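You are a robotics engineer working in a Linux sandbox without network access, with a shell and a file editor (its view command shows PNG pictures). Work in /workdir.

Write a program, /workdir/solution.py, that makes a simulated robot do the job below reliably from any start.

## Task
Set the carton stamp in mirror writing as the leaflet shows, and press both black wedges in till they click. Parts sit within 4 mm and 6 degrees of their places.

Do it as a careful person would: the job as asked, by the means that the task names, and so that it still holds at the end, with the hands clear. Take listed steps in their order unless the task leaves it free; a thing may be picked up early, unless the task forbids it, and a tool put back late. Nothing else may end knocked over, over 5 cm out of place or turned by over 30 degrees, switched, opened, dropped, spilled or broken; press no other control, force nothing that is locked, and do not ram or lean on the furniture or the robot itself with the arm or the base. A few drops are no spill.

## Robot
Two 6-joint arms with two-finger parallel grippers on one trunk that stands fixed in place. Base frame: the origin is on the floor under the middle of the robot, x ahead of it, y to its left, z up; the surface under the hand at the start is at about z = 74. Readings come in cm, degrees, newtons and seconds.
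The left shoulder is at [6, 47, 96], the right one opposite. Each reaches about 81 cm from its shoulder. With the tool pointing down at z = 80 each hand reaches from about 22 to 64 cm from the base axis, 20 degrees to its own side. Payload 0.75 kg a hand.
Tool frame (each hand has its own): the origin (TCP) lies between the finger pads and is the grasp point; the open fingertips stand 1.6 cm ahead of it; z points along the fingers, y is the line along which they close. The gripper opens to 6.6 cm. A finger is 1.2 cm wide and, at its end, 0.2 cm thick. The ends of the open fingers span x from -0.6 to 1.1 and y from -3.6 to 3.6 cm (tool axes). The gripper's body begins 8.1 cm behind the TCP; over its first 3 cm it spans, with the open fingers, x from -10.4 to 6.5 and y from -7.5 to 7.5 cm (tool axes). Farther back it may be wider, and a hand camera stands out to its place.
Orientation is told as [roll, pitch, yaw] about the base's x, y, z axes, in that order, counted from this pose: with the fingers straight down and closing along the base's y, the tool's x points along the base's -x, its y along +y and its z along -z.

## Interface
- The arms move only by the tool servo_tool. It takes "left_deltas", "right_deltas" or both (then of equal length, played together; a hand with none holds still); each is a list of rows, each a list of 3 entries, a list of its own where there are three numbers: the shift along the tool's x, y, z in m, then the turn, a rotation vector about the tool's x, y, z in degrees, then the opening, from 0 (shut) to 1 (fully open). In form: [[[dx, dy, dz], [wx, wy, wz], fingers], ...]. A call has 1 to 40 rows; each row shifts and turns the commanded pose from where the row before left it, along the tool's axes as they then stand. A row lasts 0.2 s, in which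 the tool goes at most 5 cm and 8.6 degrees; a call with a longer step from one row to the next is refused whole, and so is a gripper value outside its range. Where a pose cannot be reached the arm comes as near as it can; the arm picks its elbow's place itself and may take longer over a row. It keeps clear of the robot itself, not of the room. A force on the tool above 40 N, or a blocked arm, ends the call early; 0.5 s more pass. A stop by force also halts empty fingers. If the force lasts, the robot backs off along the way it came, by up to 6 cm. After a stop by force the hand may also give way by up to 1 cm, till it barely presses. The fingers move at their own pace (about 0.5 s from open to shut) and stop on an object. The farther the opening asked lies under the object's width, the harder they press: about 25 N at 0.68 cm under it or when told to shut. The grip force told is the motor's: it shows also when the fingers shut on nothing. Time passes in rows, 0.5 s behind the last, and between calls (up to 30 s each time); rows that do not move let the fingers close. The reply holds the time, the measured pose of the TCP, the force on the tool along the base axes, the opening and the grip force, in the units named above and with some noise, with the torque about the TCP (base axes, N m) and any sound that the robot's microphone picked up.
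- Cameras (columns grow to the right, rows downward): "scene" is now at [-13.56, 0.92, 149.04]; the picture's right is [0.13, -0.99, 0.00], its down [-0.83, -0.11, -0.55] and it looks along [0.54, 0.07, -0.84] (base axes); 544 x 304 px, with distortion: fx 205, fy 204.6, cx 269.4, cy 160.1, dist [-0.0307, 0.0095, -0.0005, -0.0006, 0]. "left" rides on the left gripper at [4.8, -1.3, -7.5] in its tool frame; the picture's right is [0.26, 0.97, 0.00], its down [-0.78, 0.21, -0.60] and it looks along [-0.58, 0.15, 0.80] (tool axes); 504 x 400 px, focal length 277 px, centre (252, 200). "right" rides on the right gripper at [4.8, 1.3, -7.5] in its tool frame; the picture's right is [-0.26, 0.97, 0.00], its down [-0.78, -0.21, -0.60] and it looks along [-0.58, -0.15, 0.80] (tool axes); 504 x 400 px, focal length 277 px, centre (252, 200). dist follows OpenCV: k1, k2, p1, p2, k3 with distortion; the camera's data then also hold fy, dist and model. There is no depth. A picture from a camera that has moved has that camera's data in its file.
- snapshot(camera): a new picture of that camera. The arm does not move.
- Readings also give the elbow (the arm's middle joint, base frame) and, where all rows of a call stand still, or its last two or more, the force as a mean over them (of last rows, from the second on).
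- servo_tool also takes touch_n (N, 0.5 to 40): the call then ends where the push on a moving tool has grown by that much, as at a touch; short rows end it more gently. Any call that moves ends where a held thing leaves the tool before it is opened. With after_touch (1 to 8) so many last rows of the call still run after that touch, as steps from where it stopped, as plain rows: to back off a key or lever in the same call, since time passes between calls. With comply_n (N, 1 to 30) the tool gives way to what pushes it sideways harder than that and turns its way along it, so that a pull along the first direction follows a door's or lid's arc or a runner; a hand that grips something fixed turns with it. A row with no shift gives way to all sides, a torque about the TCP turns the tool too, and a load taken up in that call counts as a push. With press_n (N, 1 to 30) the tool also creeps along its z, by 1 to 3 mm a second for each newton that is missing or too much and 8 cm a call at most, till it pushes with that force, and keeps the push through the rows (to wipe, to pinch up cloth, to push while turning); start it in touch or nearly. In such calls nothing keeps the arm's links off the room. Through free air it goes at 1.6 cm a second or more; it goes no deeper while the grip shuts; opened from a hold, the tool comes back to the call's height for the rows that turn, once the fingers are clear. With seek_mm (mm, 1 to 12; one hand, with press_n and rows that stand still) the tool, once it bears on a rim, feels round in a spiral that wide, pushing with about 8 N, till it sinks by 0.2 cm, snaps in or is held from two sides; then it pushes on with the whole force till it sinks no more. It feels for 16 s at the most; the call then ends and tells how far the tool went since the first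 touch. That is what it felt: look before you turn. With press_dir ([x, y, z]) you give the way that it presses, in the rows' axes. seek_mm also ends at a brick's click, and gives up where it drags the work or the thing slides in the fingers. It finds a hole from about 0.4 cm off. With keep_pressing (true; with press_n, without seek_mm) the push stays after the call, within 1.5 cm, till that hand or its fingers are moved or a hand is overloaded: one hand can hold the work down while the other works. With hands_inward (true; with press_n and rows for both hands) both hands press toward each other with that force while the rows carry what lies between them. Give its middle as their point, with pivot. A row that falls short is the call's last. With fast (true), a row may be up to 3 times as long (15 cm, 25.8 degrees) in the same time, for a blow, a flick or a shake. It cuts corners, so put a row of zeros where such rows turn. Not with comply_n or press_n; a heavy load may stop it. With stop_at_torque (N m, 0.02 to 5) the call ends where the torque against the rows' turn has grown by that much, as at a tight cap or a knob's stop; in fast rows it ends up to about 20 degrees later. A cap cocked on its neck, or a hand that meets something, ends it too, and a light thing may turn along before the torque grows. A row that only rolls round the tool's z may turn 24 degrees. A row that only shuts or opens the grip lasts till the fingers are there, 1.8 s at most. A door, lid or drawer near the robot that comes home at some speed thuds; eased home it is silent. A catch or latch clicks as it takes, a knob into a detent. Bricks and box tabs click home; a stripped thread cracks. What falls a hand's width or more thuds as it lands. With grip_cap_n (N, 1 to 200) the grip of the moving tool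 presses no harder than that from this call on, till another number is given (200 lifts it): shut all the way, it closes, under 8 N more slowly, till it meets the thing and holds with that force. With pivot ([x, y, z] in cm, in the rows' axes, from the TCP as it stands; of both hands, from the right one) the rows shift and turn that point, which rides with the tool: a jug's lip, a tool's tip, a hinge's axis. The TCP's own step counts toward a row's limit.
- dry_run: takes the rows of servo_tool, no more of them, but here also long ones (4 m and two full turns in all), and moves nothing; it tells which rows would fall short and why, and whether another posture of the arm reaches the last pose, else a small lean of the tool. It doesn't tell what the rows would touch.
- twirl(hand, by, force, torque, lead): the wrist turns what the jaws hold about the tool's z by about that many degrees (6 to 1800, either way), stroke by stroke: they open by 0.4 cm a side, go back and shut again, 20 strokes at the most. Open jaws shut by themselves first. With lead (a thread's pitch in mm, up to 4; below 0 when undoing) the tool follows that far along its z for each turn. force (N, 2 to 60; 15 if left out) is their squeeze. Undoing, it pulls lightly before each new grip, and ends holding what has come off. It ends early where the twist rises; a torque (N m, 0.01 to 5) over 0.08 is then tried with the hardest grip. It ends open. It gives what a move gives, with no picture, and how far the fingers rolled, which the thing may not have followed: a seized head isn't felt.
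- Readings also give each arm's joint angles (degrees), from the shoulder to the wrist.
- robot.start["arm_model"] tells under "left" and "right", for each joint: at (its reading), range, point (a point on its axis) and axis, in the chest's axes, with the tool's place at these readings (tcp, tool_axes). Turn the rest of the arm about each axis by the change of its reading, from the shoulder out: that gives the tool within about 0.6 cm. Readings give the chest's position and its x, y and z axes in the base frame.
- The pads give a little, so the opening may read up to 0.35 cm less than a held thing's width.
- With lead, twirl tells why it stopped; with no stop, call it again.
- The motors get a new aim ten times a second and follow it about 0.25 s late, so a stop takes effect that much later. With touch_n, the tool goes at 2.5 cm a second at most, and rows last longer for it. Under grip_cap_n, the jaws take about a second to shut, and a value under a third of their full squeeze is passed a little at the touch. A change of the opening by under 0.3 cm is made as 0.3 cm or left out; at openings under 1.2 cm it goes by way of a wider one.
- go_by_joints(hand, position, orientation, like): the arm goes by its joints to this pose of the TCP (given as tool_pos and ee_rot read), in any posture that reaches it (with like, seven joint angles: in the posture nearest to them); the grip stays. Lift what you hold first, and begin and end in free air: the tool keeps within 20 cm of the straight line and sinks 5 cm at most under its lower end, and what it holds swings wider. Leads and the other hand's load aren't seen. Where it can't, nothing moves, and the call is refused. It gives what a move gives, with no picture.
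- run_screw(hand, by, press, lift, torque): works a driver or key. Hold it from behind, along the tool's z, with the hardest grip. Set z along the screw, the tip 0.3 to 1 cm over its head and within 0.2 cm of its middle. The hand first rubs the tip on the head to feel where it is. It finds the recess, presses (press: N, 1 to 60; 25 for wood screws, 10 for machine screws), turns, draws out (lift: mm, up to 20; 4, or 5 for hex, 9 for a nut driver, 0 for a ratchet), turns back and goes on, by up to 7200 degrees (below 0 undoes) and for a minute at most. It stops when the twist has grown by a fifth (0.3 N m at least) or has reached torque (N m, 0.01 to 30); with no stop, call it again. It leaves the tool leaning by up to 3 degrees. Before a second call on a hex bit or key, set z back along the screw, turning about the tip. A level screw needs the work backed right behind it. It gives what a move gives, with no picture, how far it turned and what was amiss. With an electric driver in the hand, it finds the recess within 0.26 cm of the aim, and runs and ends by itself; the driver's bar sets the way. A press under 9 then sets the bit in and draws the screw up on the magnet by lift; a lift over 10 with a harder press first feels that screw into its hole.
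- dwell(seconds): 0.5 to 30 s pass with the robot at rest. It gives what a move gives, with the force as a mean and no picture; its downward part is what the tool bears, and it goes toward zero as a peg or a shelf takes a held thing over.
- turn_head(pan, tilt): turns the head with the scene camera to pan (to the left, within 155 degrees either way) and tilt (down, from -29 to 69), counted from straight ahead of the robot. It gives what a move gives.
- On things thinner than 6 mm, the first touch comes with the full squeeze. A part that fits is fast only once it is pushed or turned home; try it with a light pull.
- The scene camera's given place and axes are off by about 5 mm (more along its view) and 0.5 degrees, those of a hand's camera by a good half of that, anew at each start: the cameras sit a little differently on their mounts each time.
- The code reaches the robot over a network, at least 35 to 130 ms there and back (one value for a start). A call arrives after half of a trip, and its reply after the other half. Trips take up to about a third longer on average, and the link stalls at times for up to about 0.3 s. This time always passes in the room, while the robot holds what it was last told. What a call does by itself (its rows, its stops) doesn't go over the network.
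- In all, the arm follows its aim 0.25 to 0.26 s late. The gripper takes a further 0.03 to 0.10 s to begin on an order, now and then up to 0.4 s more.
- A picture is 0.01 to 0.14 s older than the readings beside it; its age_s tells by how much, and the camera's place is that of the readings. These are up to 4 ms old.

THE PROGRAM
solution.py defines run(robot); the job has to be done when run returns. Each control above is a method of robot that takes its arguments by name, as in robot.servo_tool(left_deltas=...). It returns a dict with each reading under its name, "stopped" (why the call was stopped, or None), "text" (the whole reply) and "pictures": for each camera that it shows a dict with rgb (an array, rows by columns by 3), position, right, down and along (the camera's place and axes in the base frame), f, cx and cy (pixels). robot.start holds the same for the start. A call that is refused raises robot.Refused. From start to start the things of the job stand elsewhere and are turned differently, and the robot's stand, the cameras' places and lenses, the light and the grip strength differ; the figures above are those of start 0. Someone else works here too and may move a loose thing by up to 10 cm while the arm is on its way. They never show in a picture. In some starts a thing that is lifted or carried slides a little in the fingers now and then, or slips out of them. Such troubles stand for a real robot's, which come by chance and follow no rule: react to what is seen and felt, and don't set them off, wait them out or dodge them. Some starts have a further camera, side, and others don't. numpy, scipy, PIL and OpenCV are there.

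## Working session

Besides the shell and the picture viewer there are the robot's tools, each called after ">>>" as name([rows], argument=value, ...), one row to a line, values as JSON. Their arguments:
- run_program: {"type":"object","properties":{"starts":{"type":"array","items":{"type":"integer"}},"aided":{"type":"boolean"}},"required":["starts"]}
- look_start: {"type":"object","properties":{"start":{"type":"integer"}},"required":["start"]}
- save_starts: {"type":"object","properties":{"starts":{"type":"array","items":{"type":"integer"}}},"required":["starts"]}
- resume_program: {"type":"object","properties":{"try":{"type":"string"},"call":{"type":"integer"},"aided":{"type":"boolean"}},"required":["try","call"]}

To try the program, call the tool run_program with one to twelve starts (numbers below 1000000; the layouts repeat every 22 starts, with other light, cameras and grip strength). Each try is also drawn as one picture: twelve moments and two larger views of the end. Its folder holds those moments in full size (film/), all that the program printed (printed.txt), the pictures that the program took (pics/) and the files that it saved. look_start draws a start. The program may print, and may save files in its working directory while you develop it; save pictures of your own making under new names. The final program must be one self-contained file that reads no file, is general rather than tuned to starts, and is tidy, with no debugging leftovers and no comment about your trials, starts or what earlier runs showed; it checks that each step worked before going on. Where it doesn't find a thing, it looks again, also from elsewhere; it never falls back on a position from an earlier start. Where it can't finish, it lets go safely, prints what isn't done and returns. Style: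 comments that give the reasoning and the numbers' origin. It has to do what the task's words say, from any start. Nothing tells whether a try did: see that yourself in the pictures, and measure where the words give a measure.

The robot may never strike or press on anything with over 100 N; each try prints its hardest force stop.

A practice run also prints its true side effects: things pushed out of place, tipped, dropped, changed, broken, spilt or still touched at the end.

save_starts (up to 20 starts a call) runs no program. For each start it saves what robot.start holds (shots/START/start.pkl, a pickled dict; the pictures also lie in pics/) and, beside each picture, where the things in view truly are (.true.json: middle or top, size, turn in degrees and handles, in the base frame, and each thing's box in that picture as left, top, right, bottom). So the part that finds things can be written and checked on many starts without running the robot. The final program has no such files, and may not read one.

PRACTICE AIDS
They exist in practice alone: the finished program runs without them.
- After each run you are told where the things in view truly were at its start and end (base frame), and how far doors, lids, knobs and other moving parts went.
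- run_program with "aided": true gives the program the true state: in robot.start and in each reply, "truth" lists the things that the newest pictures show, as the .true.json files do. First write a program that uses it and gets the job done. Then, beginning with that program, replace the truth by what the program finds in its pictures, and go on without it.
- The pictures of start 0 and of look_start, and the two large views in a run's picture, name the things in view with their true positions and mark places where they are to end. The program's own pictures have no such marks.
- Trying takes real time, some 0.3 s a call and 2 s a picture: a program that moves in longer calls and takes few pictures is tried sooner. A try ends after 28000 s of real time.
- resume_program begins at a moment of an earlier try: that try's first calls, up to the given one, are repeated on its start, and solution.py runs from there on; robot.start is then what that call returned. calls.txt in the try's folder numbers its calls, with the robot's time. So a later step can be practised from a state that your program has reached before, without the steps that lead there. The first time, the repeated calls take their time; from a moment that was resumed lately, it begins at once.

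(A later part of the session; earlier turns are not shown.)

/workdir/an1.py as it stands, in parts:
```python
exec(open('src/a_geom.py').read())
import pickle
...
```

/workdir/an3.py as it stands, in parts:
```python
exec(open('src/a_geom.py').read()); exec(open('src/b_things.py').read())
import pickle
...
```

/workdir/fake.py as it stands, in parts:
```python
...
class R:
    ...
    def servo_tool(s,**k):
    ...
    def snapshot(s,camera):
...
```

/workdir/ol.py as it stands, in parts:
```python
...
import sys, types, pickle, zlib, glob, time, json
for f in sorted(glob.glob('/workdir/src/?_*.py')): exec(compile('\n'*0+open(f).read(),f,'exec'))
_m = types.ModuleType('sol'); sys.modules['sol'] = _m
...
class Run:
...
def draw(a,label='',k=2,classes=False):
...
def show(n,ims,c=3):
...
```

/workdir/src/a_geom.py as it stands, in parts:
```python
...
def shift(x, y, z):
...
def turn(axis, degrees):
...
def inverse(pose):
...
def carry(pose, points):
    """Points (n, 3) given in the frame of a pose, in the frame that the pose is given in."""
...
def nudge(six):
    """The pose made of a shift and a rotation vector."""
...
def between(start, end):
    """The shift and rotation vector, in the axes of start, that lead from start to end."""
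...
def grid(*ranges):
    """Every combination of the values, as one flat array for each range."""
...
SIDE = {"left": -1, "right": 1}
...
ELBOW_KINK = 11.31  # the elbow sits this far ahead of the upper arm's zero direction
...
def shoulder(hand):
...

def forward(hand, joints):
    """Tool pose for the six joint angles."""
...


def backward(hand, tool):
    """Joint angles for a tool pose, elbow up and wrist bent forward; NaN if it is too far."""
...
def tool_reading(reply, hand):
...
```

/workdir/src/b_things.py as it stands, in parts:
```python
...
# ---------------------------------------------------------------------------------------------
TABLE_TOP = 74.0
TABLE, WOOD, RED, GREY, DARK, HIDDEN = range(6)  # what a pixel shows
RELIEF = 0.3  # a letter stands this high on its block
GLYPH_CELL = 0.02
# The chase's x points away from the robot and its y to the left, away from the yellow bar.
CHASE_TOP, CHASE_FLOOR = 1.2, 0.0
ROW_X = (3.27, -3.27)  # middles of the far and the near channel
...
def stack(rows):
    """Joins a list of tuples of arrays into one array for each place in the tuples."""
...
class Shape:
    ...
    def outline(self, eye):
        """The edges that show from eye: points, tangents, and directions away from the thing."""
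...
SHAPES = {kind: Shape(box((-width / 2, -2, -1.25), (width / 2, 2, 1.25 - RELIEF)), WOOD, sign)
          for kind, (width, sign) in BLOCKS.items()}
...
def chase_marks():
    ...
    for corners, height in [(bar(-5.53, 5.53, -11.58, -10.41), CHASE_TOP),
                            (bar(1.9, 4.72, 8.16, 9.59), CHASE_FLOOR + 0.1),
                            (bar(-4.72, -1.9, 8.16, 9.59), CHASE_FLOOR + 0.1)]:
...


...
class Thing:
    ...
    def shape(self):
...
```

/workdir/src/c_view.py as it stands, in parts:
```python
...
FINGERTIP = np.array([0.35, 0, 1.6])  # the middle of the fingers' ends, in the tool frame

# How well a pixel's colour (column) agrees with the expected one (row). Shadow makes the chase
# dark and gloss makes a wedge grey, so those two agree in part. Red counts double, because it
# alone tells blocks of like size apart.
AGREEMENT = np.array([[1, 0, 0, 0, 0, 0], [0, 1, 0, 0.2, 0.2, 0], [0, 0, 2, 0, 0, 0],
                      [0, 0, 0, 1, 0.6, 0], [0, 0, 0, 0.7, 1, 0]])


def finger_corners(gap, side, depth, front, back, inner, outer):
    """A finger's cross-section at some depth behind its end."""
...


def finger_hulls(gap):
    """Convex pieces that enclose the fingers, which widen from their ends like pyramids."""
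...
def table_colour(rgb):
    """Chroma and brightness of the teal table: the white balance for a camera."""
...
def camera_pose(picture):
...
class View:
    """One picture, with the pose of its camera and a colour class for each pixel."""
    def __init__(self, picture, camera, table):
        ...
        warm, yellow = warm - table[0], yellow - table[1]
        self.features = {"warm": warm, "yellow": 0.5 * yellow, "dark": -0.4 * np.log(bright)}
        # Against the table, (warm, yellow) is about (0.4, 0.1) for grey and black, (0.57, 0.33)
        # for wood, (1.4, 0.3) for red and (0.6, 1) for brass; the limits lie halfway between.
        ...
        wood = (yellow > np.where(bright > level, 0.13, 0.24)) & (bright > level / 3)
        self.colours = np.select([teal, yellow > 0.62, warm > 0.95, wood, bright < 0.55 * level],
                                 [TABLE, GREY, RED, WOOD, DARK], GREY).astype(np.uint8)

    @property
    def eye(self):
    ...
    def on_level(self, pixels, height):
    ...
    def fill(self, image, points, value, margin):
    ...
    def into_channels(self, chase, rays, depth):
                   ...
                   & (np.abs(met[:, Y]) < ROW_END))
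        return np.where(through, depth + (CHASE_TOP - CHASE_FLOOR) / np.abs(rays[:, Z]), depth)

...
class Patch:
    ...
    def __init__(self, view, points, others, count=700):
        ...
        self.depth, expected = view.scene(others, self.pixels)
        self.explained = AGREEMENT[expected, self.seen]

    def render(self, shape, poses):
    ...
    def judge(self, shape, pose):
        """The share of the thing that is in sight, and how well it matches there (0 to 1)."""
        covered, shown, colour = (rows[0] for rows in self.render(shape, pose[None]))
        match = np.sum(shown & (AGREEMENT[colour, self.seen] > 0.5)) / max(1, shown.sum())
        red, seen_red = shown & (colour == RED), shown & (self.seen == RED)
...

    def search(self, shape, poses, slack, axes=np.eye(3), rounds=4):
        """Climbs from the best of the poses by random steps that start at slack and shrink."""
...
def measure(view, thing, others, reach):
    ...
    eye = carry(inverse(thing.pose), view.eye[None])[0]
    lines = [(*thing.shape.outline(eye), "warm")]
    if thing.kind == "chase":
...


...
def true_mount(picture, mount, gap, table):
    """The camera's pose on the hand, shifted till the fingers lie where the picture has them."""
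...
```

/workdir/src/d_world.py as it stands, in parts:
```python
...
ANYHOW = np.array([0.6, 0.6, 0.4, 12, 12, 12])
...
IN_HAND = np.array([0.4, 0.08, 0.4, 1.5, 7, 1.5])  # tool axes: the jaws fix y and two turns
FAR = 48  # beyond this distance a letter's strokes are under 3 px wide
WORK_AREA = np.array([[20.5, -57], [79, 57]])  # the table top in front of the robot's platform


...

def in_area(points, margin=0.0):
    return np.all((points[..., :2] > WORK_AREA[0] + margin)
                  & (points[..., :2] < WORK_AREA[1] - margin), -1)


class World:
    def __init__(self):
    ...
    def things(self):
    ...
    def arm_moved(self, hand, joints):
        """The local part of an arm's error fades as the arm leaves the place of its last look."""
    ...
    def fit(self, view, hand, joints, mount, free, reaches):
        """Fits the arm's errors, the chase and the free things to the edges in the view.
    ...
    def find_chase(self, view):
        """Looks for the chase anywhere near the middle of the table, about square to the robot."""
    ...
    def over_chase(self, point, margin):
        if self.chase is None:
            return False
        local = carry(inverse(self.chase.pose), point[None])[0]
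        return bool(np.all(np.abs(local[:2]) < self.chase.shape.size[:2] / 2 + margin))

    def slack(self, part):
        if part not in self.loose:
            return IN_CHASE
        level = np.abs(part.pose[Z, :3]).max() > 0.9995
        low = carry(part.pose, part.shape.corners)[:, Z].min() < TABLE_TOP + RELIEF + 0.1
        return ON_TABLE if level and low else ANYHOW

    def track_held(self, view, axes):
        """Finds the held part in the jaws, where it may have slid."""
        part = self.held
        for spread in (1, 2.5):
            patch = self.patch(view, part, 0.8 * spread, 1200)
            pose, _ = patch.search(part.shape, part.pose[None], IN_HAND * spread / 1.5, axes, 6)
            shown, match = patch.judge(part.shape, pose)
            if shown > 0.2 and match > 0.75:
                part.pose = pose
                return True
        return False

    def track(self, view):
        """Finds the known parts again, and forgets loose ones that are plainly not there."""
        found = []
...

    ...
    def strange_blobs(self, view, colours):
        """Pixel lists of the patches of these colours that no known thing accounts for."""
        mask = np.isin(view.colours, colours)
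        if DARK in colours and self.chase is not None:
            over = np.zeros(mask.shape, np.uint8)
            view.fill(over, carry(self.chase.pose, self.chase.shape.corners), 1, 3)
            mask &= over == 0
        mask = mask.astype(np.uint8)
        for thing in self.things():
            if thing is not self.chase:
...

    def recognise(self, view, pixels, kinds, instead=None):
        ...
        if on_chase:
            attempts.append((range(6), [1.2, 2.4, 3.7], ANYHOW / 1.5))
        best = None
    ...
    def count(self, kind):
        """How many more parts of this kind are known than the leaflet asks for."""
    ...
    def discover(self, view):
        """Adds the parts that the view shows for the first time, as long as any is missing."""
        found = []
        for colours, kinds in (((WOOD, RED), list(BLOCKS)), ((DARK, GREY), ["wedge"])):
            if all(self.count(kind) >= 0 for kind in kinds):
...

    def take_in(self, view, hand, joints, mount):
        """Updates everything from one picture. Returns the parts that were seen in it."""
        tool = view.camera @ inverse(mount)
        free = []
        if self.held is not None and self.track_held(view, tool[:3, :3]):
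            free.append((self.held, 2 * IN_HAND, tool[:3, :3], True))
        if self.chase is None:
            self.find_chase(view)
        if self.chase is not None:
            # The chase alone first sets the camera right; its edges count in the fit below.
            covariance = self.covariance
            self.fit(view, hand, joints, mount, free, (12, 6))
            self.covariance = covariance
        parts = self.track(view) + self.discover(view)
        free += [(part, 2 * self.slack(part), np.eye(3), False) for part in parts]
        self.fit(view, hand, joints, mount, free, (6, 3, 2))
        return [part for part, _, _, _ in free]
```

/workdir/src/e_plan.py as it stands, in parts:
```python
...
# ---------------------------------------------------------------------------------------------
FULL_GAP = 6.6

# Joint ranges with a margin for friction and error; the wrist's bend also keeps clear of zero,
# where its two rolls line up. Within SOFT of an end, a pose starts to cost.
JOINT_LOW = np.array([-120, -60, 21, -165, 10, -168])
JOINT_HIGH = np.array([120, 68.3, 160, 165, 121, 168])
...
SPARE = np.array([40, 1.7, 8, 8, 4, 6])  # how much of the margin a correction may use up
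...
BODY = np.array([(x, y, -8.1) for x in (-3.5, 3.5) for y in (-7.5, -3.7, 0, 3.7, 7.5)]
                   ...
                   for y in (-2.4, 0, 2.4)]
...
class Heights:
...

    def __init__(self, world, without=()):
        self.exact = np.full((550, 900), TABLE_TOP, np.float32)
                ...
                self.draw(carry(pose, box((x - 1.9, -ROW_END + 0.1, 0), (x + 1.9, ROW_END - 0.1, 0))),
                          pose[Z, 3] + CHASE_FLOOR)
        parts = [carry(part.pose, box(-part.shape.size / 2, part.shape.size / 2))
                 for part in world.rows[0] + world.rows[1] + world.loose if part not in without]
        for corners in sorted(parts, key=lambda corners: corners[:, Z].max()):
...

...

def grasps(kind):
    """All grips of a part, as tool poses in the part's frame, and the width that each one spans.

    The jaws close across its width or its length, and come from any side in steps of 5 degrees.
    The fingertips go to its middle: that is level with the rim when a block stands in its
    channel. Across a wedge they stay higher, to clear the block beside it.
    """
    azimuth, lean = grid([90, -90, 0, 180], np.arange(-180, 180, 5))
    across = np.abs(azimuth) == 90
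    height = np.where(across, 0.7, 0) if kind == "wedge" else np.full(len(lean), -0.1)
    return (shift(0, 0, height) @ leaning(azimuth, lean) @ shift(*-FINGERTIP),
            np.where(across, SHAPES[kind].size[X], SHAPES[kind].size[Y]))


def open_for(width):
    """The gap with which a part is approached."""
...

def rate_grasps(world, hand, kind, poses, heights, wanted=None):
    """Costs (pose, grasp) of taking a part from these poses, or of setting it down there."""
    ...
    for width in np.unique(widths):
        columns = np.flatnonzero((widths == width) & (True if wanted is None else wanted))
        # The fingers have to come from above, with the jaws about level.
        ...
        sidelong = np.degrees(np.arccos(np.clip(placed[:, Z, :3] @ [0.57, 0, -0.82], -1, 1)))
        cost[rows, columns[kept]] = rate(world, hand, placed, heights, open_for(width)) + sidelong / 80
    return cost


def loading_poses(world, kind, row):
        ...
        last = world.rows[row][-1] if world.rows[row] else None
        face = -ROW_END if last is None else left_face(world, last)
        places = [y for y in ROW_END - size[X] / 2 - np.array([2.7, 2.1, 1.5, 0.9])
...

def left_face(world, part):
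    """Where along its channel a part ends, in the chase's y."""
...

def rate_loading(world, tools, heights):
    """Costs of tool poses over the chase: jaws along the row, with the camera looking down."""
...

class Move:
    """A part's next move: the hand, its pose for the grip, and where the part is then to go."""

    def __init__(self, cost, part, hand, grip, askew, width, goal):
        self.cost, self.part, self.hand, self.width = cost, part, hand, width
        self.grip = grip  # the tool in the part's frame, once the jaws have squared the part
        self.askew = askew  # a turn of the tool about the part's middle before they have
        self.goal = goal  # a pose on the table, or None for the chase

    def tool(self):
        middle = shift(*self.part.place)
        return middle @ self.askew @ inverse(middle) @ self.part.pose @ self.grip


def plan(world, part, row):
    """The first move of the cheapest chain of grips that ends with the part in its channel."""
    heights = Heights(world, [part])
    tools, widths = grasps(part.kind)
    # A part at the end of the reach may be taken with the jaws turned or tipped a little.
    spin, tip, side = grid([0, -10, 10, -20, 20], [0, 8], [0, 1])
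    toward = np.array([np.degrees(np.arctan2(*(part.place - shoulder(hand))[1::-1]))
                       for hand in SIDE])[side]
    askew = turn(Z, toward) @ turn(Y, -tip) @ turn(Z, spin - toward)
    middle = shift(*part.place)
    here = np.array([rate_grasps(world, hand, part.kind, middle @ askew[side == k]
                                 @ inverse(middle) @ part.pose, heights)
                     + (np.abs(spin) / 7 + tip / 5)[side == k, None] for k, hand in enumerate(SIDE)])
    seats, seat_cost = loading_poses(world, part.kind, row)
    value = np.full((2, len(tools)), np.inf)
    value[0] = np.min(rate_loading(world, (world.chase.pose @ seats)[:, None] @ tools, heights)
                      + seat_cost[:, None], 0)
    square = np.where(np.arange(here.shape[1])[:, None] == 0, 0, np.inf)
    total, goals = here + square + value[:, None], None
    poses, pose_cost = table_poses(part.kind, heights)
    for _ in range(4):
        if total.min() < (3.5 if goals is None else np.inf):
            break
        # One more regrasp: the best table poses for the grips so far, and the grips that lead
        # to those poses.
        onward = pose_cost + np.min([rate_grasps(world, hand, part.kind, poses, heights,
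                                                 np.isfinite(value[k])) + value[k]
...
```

```bash
cd /workdir; python - <<'EOF'
def sub(f,*pairs):
    s=open('/workdir/src/'+f).read()
    for a,b in zip(pairs[::2],pairs[1::2]):
        assert s.count(a)>=1,(f,a)
        s=s.replace(a,b)
    open('/workdir/src/'+f,'w').write(s)
sub('b_things.py',"CHASE_TOP, CHASE_FLOOR = 1.2, 0.0","CHASE_TOP, CHASE_FLOOR = 1.2, 0.1","CHASE_FLOOR + 0.1)","CHASE_FLOOR)","DARK","BLACK")
sub('c_view.py',
"""# How well a pixel's colour (column) agrees with the expected one (row). Shadow makes the chase
# dark and gloss makes a wedge grey, so those two agree in part. Red counts double, because it
# alone tells blocks of like size apart.""",
"""# How well a pixel's colour (column) agrees with the expected one (row). Shadow makes the chase
# dark and gloss makes a wedge grey, so those two agree in part. Red counts double, because it
# alone tells blocks of like size apart.""",
"[0, 0, 0, 1, 0.6, 0], [0, 0, 0, 0.7, 1, 0]])","[0, 0, 0, 1, 0.6, 0], [0, 0, 0, 0.6, 1, 0]])",
"""        self.features = {"warm": warm, "yellow": 0.5 * yellow, "dark": -0.4 * np.log(bright)}
""","",
"""        self.colours = np.select([teal, yellow > 0.62, warm > 0.95, wood, bright < 0.55 * level],
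                                 [TABLE, GREY, RED, WOOD, DARK], GREY).astype(np.uint8)
""","""        self.colours = np.select([teal, yellow > 0.62, warm > 0.95, wood],
                                 [TABLE, GREY, RED, WOOD], BLACK).astype(np.uint8)
        # Each kind of edge is looked for in a feature that falls across it, from inside out.
        self.features = {"warm": warm, "yellow": 0.5 * yellow, "dark": -0.4 * np.log(bright),
                         "black": warm * np.isin(self.colours, (TABLE, BLACK))}

    def tell_chase(self, chase):
        \"\"\"Parts the chase's grey from black, which is darker and, in any light, less blue.\"\"\"
        over = np.zeros(self.colours.shape, np.uint8)
        self.fill(over, carry(chase.pose, chase.shape.corners), 1, 4)
        over = (over > 0) & (self.colours == BLACK)
        if over.any():
            # By this measure a wedge lies 0.26 above the chase, and a shadow on it 0.07.
            black = cv2.GaussianBlur(self.features["warm"] + 2 * self.features["yellow"]
                                     + 0.4 * self.features["dark"], (0, 0), 1)
            grey = over & (black < np.percentile(black[over], 35) + 0.15)
            self.colours[grey], self.features["black"][grey] = GREY, 0
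""",
"""        self.explained = AGREEMENT[expected, self.seen]
""","""        # Beyond the table there may be any colour, so none that is seen there proves a thing.
        known = np.isfinite(self.depth) | in_area(view.on_level(self.pixels, TABLE_TOP), 0)
        self.explained = np.where(known | (self.seen == TABLE), AGREEMENT[expected, self.seen], 1)
""",
"match = np.sum(shown & (AGREEMENT[colour, self.seen] > 0.5)) / max(1, shown.sum())",
"""agrees = AGREEMENT[colour, self.seen] >= np.clip(self.explained, 0.5, 1)
        match = np.sum(shown & agrees) / max(1, shown.sum())""",
"""    lines = [(*thing.shape.outline(eye), "warm")]""","""    lines = [(*thing.shape.outline(eye), "black" if thing.kind == "wedge" else "warm")]""",
"in_area(view.on_level(self.pixels, TABLE_TOP), 0)","in_area(view.on_level(self.pixels, TABLE_TOP))",
"""def finger_corners(""","""def in_area(points):
    return np.all((points[..., :2] > WORK_AREA[0]) & (points[..., :2] < WORK_AREA[1]), -1)


def finger_corners(""")
sub('b_things.py',"TABLE_TOP = 74.0\n","TABLE_TOP = 74.0\nWORK_AREA = np.array([[20, -57], [80, 57]])  # the table top in front of the robot's platform\n")
sub('d_world.py',
"""WORK_AREA = np.array([[20.5, -57], [79, 57]])  # the table top in front of the robot's platform
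""","",
'''def in_area(points, margin=0.0):
    return np.all((points[..., :2] > WORK_AREA[0] + margin)
                  & (points[..., :2] < WORK_AREA[1] - margin), -1)


''',"",
"""        mask = np.isin(view.colours, colours)
        if DARK in colours and self.chase is not None:
            over = np.zeros(mask.shape, np.uint8)
            view.fill(over, carry(self.chase.pose, self.chase.shape.corners), 1, 3)
            mask &= over == 0
        mask = mask.astype(np.uint8)
""","""        mask = np.isin(view.colours, colours).astype(np.uint8)
""",
"((DARK, GREY), [\"wedge\"])","((BLACK,), [\"wedge\"])",
"[1.2, 2.4, 3.7], ANYHOW","[1.3, 2.4, 3.8], ANYHOW",
'''        """Finds the held part in the jaws, where it may have slid."""
        part = self.held
        for spread in (1, 2.5):
            patch = self.patch(view, part, 0.8 * spread, 1200)
            pose, _ = patch.search(part.shape, part.pose[None], IN_HAND * spread / 1.5, axes, 6)
            shown, match = patch.judge(part.shape, pose)
            if shown > 0.2 and match > 0.75:
                part.pose = pose
                return True
        return False
''','''        """Finds the held part in the jaws. Returns its slack, which is small unless it has slid."""
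        part = self.held
        for spread in (1, 2.5):
            patch = self.patch(view, part, 0.8 * spread, 2000)
            pose, gain = patch.search(part.shape, part.pose[None], IN_HAND * spread / 1.5, axes, 6)
            shown, match = patch.judge(part.shape, pose)
            if shown > 0.2 and match > 0.75:
                area = patch.render(part.shape, pose[None])[1].sum()
                if gain - patch.gain(part.shape, part.pose[None])[0] < 0.05 * area:
                    return IN_HAND / 5
                part.pose = pose
                return IN_HAND
        return None
''',
'''        if self.held is not None and self.track_held(view, tool[:3, :3]):
            free.append((self.held, 2 * IN_HAND, tool[:3, :3], True))
        if self.chase is None:
            self.find_chase(view)
        if self.chase is not None:
            # The chase alone first sets the camera right; its edges count in the fit below.
            covariance = self.covariance
            self.fit(view, hand, joints, mount, free, (12, 6))
            self.covariance = covariance
        parts = self.track(view) + self.discover(view)
        free += [(part, 2 * self.slack(part), np.eye(3), False) for part in parts]
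        self.fit(view, hand, joints, mount, free, (6, 3, 2))
        return [part for part, _, _, _ in free]
''','''        if self.chase is None:
            self.find_chase(view)
        if self.chase is not None:
            # The chase alone first sets the camera right; its edges count in the fit below.
            covariance, camera = self.covariance, view.camera
            self.fit(view, hand, joints, mount, [], (12, 6))
            self.covariance = covariance
            if self.held is not None:
                self.held.pose = view.camera @ inverse(camera) @ self.held.pose
            view.tell_chase(self.chase)
        axes = (view.camera @ inverse(mount))[:3, :3]
        slack = None if self.held is None else self.track_held(view, axes)
        free = [] if slack is None else [(self.held, slack, axes, True)]
        parts = self.track(view) + self.discover(view)
        free += [(part, 2 * self.slack(part), np.eye(3), False) for part in parts]
        self.fit(view, hand, joints, mount, free, (6, 3, 2))
        for row, parts in enumerate(self.rows):
            for part in parts:
                self.settle(part, row, self.in_chase(part)[Y, 3])
        return [part for part, _, _, _ in free]
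''',
'''        tool = view.camera @ inverse(mount)
        free = []
''','',
'''    def slack(self, part):''','''    def in_chase(self, part):
        return inverse(self.chase.pose) @ part.pose

    def left_face(self, part):
        """Where along its channel a part ends, in the chase's y."""
        return self.in_chase(part)[Y, 3] + part.shape.size[X] / 2

    def settle(self, part, row, y):
        """Stands a part square in a channel, which leaves it free only along y."""
        half = 180 * (self.in_chase(part)[X, Y] < 0)
        part.pose = (self.chase.pose @ shift(ROW_X[row], y, CHASE_FLOOR + part.shape.size[Z] / 2)
                     @ turn(Z, half - 90))

    def slack(self, part):''',
'''    def track(self, view):
        """Finds the known parts again, and forgets loose ones that are plainly not there."""''','''    def track(self, view):
        """Finds the known parts again, and forgets loose ones that are plainly not there."""''')
s=open('/workdir/src/e_plan.py').read()
i=s.index('def left_face'); j=s.index('def rate_loading'); s=s[:i]+s[j:]
s=s.replace("left_face(world, last)","world.left_face(last)")
s=s.replace("def __init__(self, world, without=()):","def __init__(self, world, without=None, filled=False):")
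s=s.replace("pose[Z, 3] + CHASE_FLOOR)\n","pose[Z, 3] + CHASE_FLOOR + filled * SHAPES[\"wedge\"].size[Z])\n")
s=s.replace("if part not in without]","if part is not without]")
i=s.index('def grasps(kind)'); j=s.index('def rate_grasps')
s=s[:i]+'''def grasps(kind):
    """All grips of a part, as tool poses in the part's frame, and the width that each one spans.

    The jaws close along one of its axes, and come from any side in steps of 5 degrees. The
    fingertips go to its middle: that is level with the rim when a block stands in its channel.
    Across a wedge they stay higher, to clear the block beside it.
    """
    axis, azimuth, lean = grid([X, Y, Z], [0, 180], np.arange(-180, 180, 5))
    closing = np.array([turn(Z, 90), turn(Z, 0), turn(X, 90)])[axis]
    height = 0.7 * (axis == X) if kind == "wedge" else np.full(len(axis), -0.1)
    return (shift(0, 0, height) @ closing @ leaning(azimuth, lean) @ shift(*-FINGERTIP),
            SHAPES[kind].size[axis])


'''+s[j:]
s=s.replace("def rate_grasps(world, hand, kind, poses, heights, wanted=None):","def rate_grasps(world, hand, kind, poses, heights, wanted=True, room=ROOM):")
s=s.replace("(True if wanted is None else wanted))","wanted)")
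s=s.replace("rate(world, hand, placed, heights, open_for(width)) + sidelong / 80","rate(world, hand, placed, heights, width + room) + sidelong / 80")
s=s.replace("FULL_GAP = 6.6\n","FULL_GAP = 6.6\nROOM = 2.0  # by how much the jaws are wider than the part that they come for\n")
i=s.index('class Move')
s=s[:i]+'''class Move:
    """A part's next move: the hand, its pose for the grip, and where the part is then to go."""

    def __init__(self, cost, part, hand, grip, width, askew, room, goal):
        self.cost, self.part, self.hand, self.width, self.room = cost, part, hand, width, room
        self.grip = grip  # the tool in the part's frame, once the jaws have squared the part
        self.askew = askew  # how the tool is displaced about the part's middle before they have
        self.goal = goal  # a pose on the table, or None for the chase

    def tool(self):
        middle = shift(*self.part.place)
        return middle @ self.askew @ inverse(middle) @ self.part.pose @ self.grip


def rate_taking(world, part, heights):
    """Costs (hand, manner, grasp) of taking a part from where it lies, and the manners.

    The first manner is square and with the jaws wide. At the end of the reach they may be turned
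    or tipped a little, and between other things they may open less or stay higher.
    """
    manners = [(spin, tip, 0, ROOM) for spin in (0, -10, 10, -20, 20) for tip in (0, 8)]
    manners += [(0, 0, 0, 0.9), (0, 0, 0.55, ROOM), (0, 0, 0.55, 0.9)]
    spin, tip, rise, room = np.array(manners).T
    middle, costs, askew = shift(*part.place), [], []
    for hand in SIDE:
        toward = bearing(hand, part.place)
        askew.append(shift(0, 0, rise) @ turn(Z, toward) @ turn(Y, -tip) @ turn(Z, spin - toward))
        poses = middle @ askew[-1] @ inverse(middle) @ part.pose
        costs.append(np.where(room[:, None] == ROOM,
                              rate_grasps(world, hand, part.kind, poses, heights),
                              rate_grasps(world, hand, part.kind, poses, heights, room=0.9)))
    extra = np.abs(spin) / 7 + tip / 5 + 3 * rise + 2 * (ROOM - room)
    return np.array(costs) + extra[:, None], np.array(askew), room


def plan(world, part, row, straight_in=True):
    """The first move of the cheapest chain of grips that ends with the part in its channel."""
    heights = Heights(world, part)
    tools, widths = grasps(part.kind)
    here, askew, room = rate_taking(world, part, heights)
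    # value is the cost that is still to come once a hand has the part in a certain grip.
    seats, seat_cost = loading_poses(world, part.kind, row)
    value = np.full((2, len(tools)), np.inf)
    value[0] = np.min(rate_loading(world, (world.chase.pose @ seats)[:, None] @ tools, heights)
                      + seat_cost[:, None], 0)
    total, goals = np.full(here.shape, np.inf), None
    if straight_in:
        total[:, 0] = here[:, 0] + value
    poses, pose_cost = table_poses(part.kind, heights)
    for _ in range(4):
        if total.min() < (3.5 if goals is None else np.inf):
            break
        # One more regrasp: the best table poses for the grips so far, and the grips that lead
        # to those poses.
        onward = pose_cost + np.min([rate_grasps(world, hand, part.kind, poses, heights,
                                                 np.isfinite(value[k])) + value[k]
                                     for k, hand in enumerate(SIDE)], (0, 2))
        best = np.flatnonzero(np.isfinite(onward))
        best = best[np.random.default_rng(0).permutation(len(best))[:700]]
        if len(best) == 0:
            break
        setting = np.array([rate_grasps(world, hand, part.kind, poses[best], heights)
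                            + onward[best, None] for hand in SIDE]) + 1.0
        value = setting.min(1)
        if total.min() < (here + value[:, None]).min():
            break
        total, goals = here + value[:, None], poses[best][setting.argmin(1)]
    if not np.isfinite(total.min()):
        return None
    k, manner, grasp = np.unravel_index(np.argmin(total), total.shape)
    return Move(total.min(), part, list(SIDE)[k], tools[grasp], widths[grasp], askew[k, manner],
                room[manner], None if goals is None else goals[k, grasp])
'''
open('/workdir/src/e_plan.py','w').write(s)
sub('a_geom.py','''def forward(hand''','''def bearing(hand, place):
    """The azimuth under which a place lies from a shoulder."""
    away = place - shoulder(hand)
    return np.degrees(np.arctan2(away[..., Y], away[..., X]))


def forward(hand''')
EOF
cat > src/f_arm.py <<'EOF'


# ---------------------------------------------------------------------------------------------
# An arm. Its joints are soft and stick, so each one is aimed ahead of where it is to stop, and
# the aim is taken back once it is there, lest it creep on.
# ---------------------------------------------------------------------------------------------
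PARKED = np.array([5.0, -15, 125, 0, 70, 0])  # before its own shoulder, 22 cm over the table
MOST_ROWS = 40

# N m per radian of shoulder, elbow and wrist, from the force read while leaning on a stop. The
# other joints bear no load in a press that leans straight away from the shoulder.
STIFFNESS = np.array([np.inf, 255, 400, np.inf, 168, np.inf])


class Upset(Exception):
    """A move did not go as planned; things have to be looked at anew."""


def play(joints):
    """Middle and half width of the band by which an aim may lead a joint without moving it.

    The numbers come from driving each joint to and fro. The shoulder's grow with its load.
    """
    load = np.sin(np.radians(joints[..., 1:2] + ELBOW_KINK))
    return ([0, -0.58, -0.3, 0, 0, 0] + load * [0, -1.26, 0, 0, 0, 0],
            [0.14, 0.77, 0.42, 0.19, 0.23, 0.15] + load * [0, 0.65, 0, 0, 0, 0])


def apart(one, other):
    """The distance and the angle between two poses."""
    step = inverse(one) @ other
    cosine = (np.trace(step[..., :3, :3], axis1=-2, axis2=-1) - 1) / 2
    return np.linalg.norm(step[..., :3, 3], axis=-1), np.degrees(np.arccos(np.clip(cosine, -1, 1)))


class Arm:
    def __init__(self, robot, hand, world):
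        self.robot, self.hand, self.world = robot, hand, world
        picture = robot.start["pictures"][hand]
        self.told_mount = inverse(tool_reading(robot.start, hand)) @ camera_pose(picture)
        self.mount, self.mounts = self.told_mount, []
        self.table = table_colour(picture["rgb"])
        self.read(robot.start)
        self.aim = self.joints  # the joint angles of the commanded pose
        self.opening = 1.0
        self.in_hand = None  # the held part's pose in the tool frame
        self.view = None
        # For each pixel, how many pixels away the open fingers and the picture's border are.
        view = View(picture, self.mount, self.table)
        self.focal, self.centre = view.focal, view.centre
        free = np.pad(np.ones(np.array(view.colours.shape) - 2, np.uint8), 1)
        for hull in finger_hulls(FULL_GAP):
            view.fill(free, hull, 0, 2)
        self.free = cv2.distanceTransform(free, cv2.DIST_L2, 5)

    def read(self, reply):
        # The pose is read more finely than the joint angles.
        self.joints = backward(self.hand, tool_reading(reply, self.hand))
        self.gap = reply[self.hand + "_finger_gap"]

    def tool(self):
        return self.world.tool(self.hand, self.joints)

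    def send(self, aims, fast=False):
        """Plays a row for each aim, or several where one would be too long. Returns the reply."""
        aims = np.vstack([self.aim, aims])
        distance, angle = apart(forward(self.hand, aims[:-1]), forward(self.hand, aims[1:]))
        counts = (np.maximum(distance / 4.7, angle / 8.2) / (3 if fast else 1)).astype(int) + 1
        aims = np.vstack([np.linspace(a, b, n + 1)[1:] for a, b, n in zip(aims, aims[1:], counts)])
        for first in range(0, len(aims), MOST_ROWS):
            chunk = np.vstack([self.aim, aims[first:first + MOST_ROWS]])
            poses = forward(self.hand, chunk)
            steps = [between(a, b) for a, b in zip(poses, poses[1:])]
            rows = [[(step[:3] / 100).tolist(), step[3:].tolist(), self.opening] for step in steps]
            reply = self.robot.servo_tool(**{self.hand + "_deltas": rows}, fast=fast)
            self.read(reply)
            self.aim = chunk[-1]
            if reply["stopped"]:
                self.aim = self.joints  # a stop makes the measured pose the commanded one
                raise Upset(reply["stopped"])
        # No part is as thin as 0.9 cm.
        if self.in_hand is not None and self.gap < 0.9:
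            raise Upset("the part has slipped out")
        return reply

    def paced(self, path, pace):
        """Stops along a dense path of joint readings, at most pace cm apart, easing in and out."""
        distance, angle = apart(forward(self.hand, path[:-1]), forward(self.hand, path[1:]))
        # A row may turn 3 degrees for each cm of the pace, and 7 in any case.
        angle = np.maximum(angle, 0.8 * np.abs(np.diff(path, axis=0)).max(1))
        effort = np.r_[0, np.cumsum(np.maximum(distance / pace, angle / max(7, 3 * pace)) + 1e-9)]
        time = np.linspace(0, 1, int(np.ceil(1.25 * effort[-1])) + 1)[1:]
        done = np.interp(time, [0, 0.15, 0.85, 1], [0, 0.065, 0.935, 1]) * effort[-1]
        return np.stack([np.interp(done, effort, angles) for angles in path.T], 1)

    def follow(self, stops, free=True, fast=False):
        """Goes through these joint readings, one in each row. free: nothing is touched."""
        sense, aims = np.zeros(6), []
        for before, after in zip(np.vstack([self.joints, stops]), stops):
            sense = np.clip(sense + (after - before) / 0.04, -1, 1)
            middle, half = play(after)
            aims.append(after + middle + half * sense)
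        # The robot leaves errors of up to 0.5 degrees in its aims till a longer step makes it
        # solve them anew; a twitch of the last joint is such a step, and moves nothing else.
        sense[5] = 1 if sense[5] >= 0 else -1
        last = stops[-1] + middle + half * sense
        self.send(aims + [last - [0, 0, 0, 0, 0, 1.3 * sense[5]], last, stops[-1] + middle], fast)
        if free:
            # A miss beyond the usual scatter shows that the commanded pose is not as reckoned.
            miss = (np.abs(sense) == 1) * (self.joints - stops[-1])
            self.aim = self.aim + miss - 0.75 * np.clip(miss, -0.4, 0.4)

    def glide(self, tools, pace=1.2, free=True):
        """Takes the tool through these poses in straight lines."""
        corners = [self.tool()] + list(tools)
        poses = np.array([a @ nudge(share * between(a, b)) for a, b in zip(corners, corners[1:])
                          for share in np.linspace(0.1, 1, 10)])
        path = self.world.joints(self.hand, poses)
        if not np.all((path > JOINT_LOW - SPARE) & (path < JOINT_HIGH + SPARE)):
            raise Upset("out of reach")
        self.follow(self.paced(np.vstack([self.joints, path]), pace), free)

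    def rise(self, height):
        """Goes straight up or, where the joints do not allow that, raises the shoulder."""
        joints = self.world.joints(self.hand, raised(self.tool(), height))
        if not np.abs(joints - self.joints).max() < 25:
            joints = self.joints - [0, height, 0, 0, 0, 0]
        self.follow(self.paced(np.linspace(self.joints, joints, 10), 1.5))

    def trim(self, tool, tolerance):
        """Corrects the pose till it is within tolerance, or as near as four tries bring it."""
        for _ in range(4):
            distance, angle = apart(self.tool(), tool)
            if distance > 0.9:
                raise Upset("something is in the way")
            if angle < 0.8 and np.all(np.abs(self.tool()[:3, 3] - tool[:3, 3]) < tolerance):
                break
            self.follow(self.world.joints(self.hand, tool)[None])

    def travel(self, joints, gap=None):
        """Goes to these readings by its joints, with the shoulder raised to clear all things."""
        if not np.all((joints > JOINT_LOW - SPARE) & (joints < JOINT_HIGH + SPARE)):
            raise Upset("out of reach")
        if gap is not None:
            self.opening = gap / FULL_GAP
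        points = np.vstack([BODY, finger_points(FULL_GAP)])
        if self.in_hand is not None:
            points = np.vstack([points, carry(self.in_hand, self.world.held.shape.corners)])
        heights = Heights(self.world)
        # A part that is not known yet may stand anywhere.
        heights.grown = np.maximum(heights.grown, TABLE_TOP + 3.2)
        for lift in np.arange(0, 40, 1.5)[:, None] * [0, -1, 0, 0, 0, 0]:
            crossing = np.linspace(self.joints, joints, 60) + lift
            if heights.clearance(self.world.tool(self.hand, crossing), points).min() > 2:
                break
        stops = self.paced(crossing, 6 if self.in_hand is None else 5)
        if lift.any():
            stops = np.vstack([self.paced(np.linspace(self.joints, crossing[0]), 2.5), stops,
                               self.paced(np.linspace(crossing[-1], joints), 2.5)])
        self.follow(stops, fast=True)

    def park(self):
        if np.abs(self.joints - PARKED).max() > 5:
            self.travel(PARKED, FULL_GAP)

    def grip(self, gap):
        self.opening = min(gap / FULL_GAP, 1.0)
        self.send([self.aim])

    def press(self, forces):
        """Presses straight down with the fingertips, harder and harder. True once it clicks.

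        The arm is six times as stiff toward its shoulder as downward, so a command straight down
        would push askew. Each joint is led by its share of the load instead, and what the force
        reading then shows amiss is taken off.
        """
        tips = carry(forward(self.hand, self.joints + np.vstack([np.zeros(6), 0.01 * np.eye(6)])),
                     FINGERTIP[None])[:, 0]
        levers = (tips[1:] - tips[0]) / 100 / np.radians(0.01)
        give = np.degrees(levers / STIFFNESS[:, None])
        rest, asked, felt, clicked = self.aim, np.zeros(3), np.zeros(3), False
        for force in forces:
            wanted = np.array([0, 0, force])
            reply = self.send([self.aim - give @ (wanted - asked + 0.6 * (asked - felt))] * 4)
            asked, felt = wanted, np.array(reply[self.hand + "_wrist_force"])
            clicked = any(word in str(reply.get("heard")) for word in ("click", "snap"))
            if clicked:
                break
        self.send(np.linspace(self.aim, rest, 4)[1:])
        return clicked

    def look(self):
        """Takes a picture into the world's model. Returns the parts that it shows."""
        world, held = self.world, self.world.held
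        picture = self.robot.snapshot(camera=self.hand)["pictures"][self.hand]
        self.joints = backward(self.hand, camera_pose(picture) @ inverse(self.told_mount))
        if held is None and self.gap > FULL_GAP - 0.1 and len(self.mounts) < 5:
            mount, quality = true_mount(picture, self.told_mount, self.gap, self.table)
            if quality > 0.7:
                self.mounts.append(mount)
                self.mount = np.median(self.mounts, 0)
        world.arm_moved(self.hand, self.joints)
        tool = self.tool()
        if held is not None:
            held.pose = tool @ self.in_hand
        self.view = View(picture, tool @ self.mount, self.table)
        for hull in finger_hulls(self.gap):
            self.view.fill(self.view.colours, carry(tool, hull), HIDDEN, 2)
        seen = world.take_in(self.view, self.hand, self.joints, self.mount)
        if held is not None:
            self.in_hand = inverse(self.tool()) @ held.pose
        return seen
EOF
cat > t7.py <<'EOF'
# re-run looks offline:  t7.py run scale cols calls...
exec(open('/workdir/ol.py').read())
R=Run(sys.argv[1]); ims=[]
for a_ in sys.argv[4:]:
    n=int(a_.rstrip('c')); a=R.before(n); t0=time.time(); ih=a.in_hand; seen=a.look(); W=a.world
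    print(n,[t.kind for t in seen],'%.1fs'%(time.time()-t0),'' if ih is None else between(ih,a.in_hand))
    ims.append(draw(a,n,float(sys.argv[2]),a_.endswith('c')))
show('a',ims,int(sys.argv[3]))
EOF
python t7.py 010 0.8 4 15c 15 80c 200 210c 210 220c 220 205 171 171c 153
```

```text
15 ['A', 'S', 'F', 'E', 'I', 'wedge'] 0.5s 
15 ['A', 'S', 'F', 'E', 'I', 'wedge'] 0.5s Traceback (most recent call last):
  File "/workdir/t7.py", line 5, in <module>
    n=int(a_.rstrip('c')); a=R.before(n); t0=time.time(); ih=a.in_hand; seen=a.look(); W=a.world
                             ~~~~~~~~^^^
  File "<string>", line 21, in before
KeyError: 80
```

View /workdir/v/a.png

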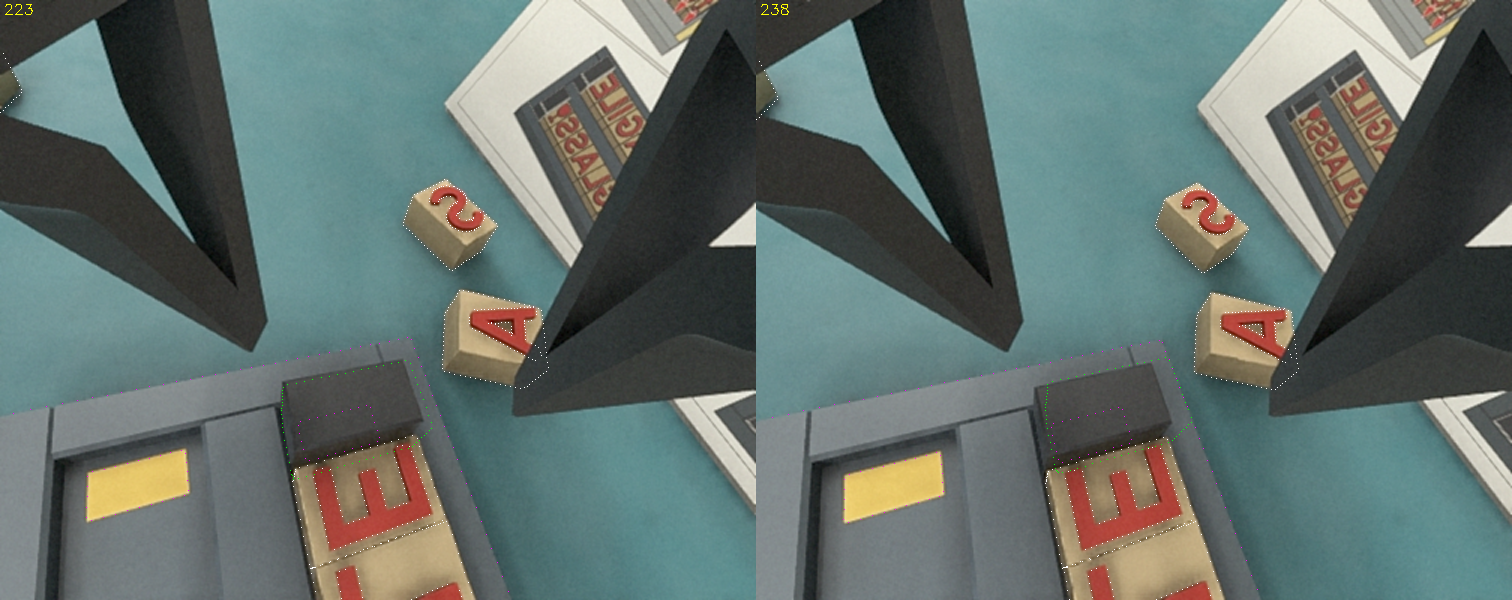

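```bash
cd /workdir; python t7.py 010 0.8 4 15c 15 63c 200 210c 210 220c 220 205 171 171c 153
```

```text
15 ['A', 'S', 'F', 'E', 'I', 'wedge'] 0.5s 
15 ['A', 'S', 'F', 'E', 'I', 'wedge'] 0.5s 
63 ['F', 'R', 'A', 'S', 'goblet', 'E'] 0.2s 
200 ['wedge', 'goblet'] 0.1s [ 1.16 -0.07  0.3  -1.45 -8.26 -1.05]
210 ['wedge', 'A', 'G', 'I', 'L', 'A'] 0.2s [-0.01  0.01  0.03  0.11  0.1  -0.07]
210 ['wedge', 'A', 'G', 'I', 'L', 'A'] 0.2s [-0.01  0.01  0.03  0.11  0.1  -0.07]
220 ['R', 'A', 'G', 'E', 'wedge'] 0.2s 
220 ['R', 'A', 'G', 'E', 'wedge'] 0.2s 
205 ['wedge'] 0.1s 
171 ['E', 'G', 'L'] 0.2s [-0.   -0.    0.01 -0.13 -0.02 -0.03]
171 ['E', 'G', 'L'] 0.2s [-0.   -0.    0.01 -0.13 -0.02 -0.03]
153 ['E'] 0.1s [-0.01 -0.01  0.02  0.34 -0.13 -0.11]
```

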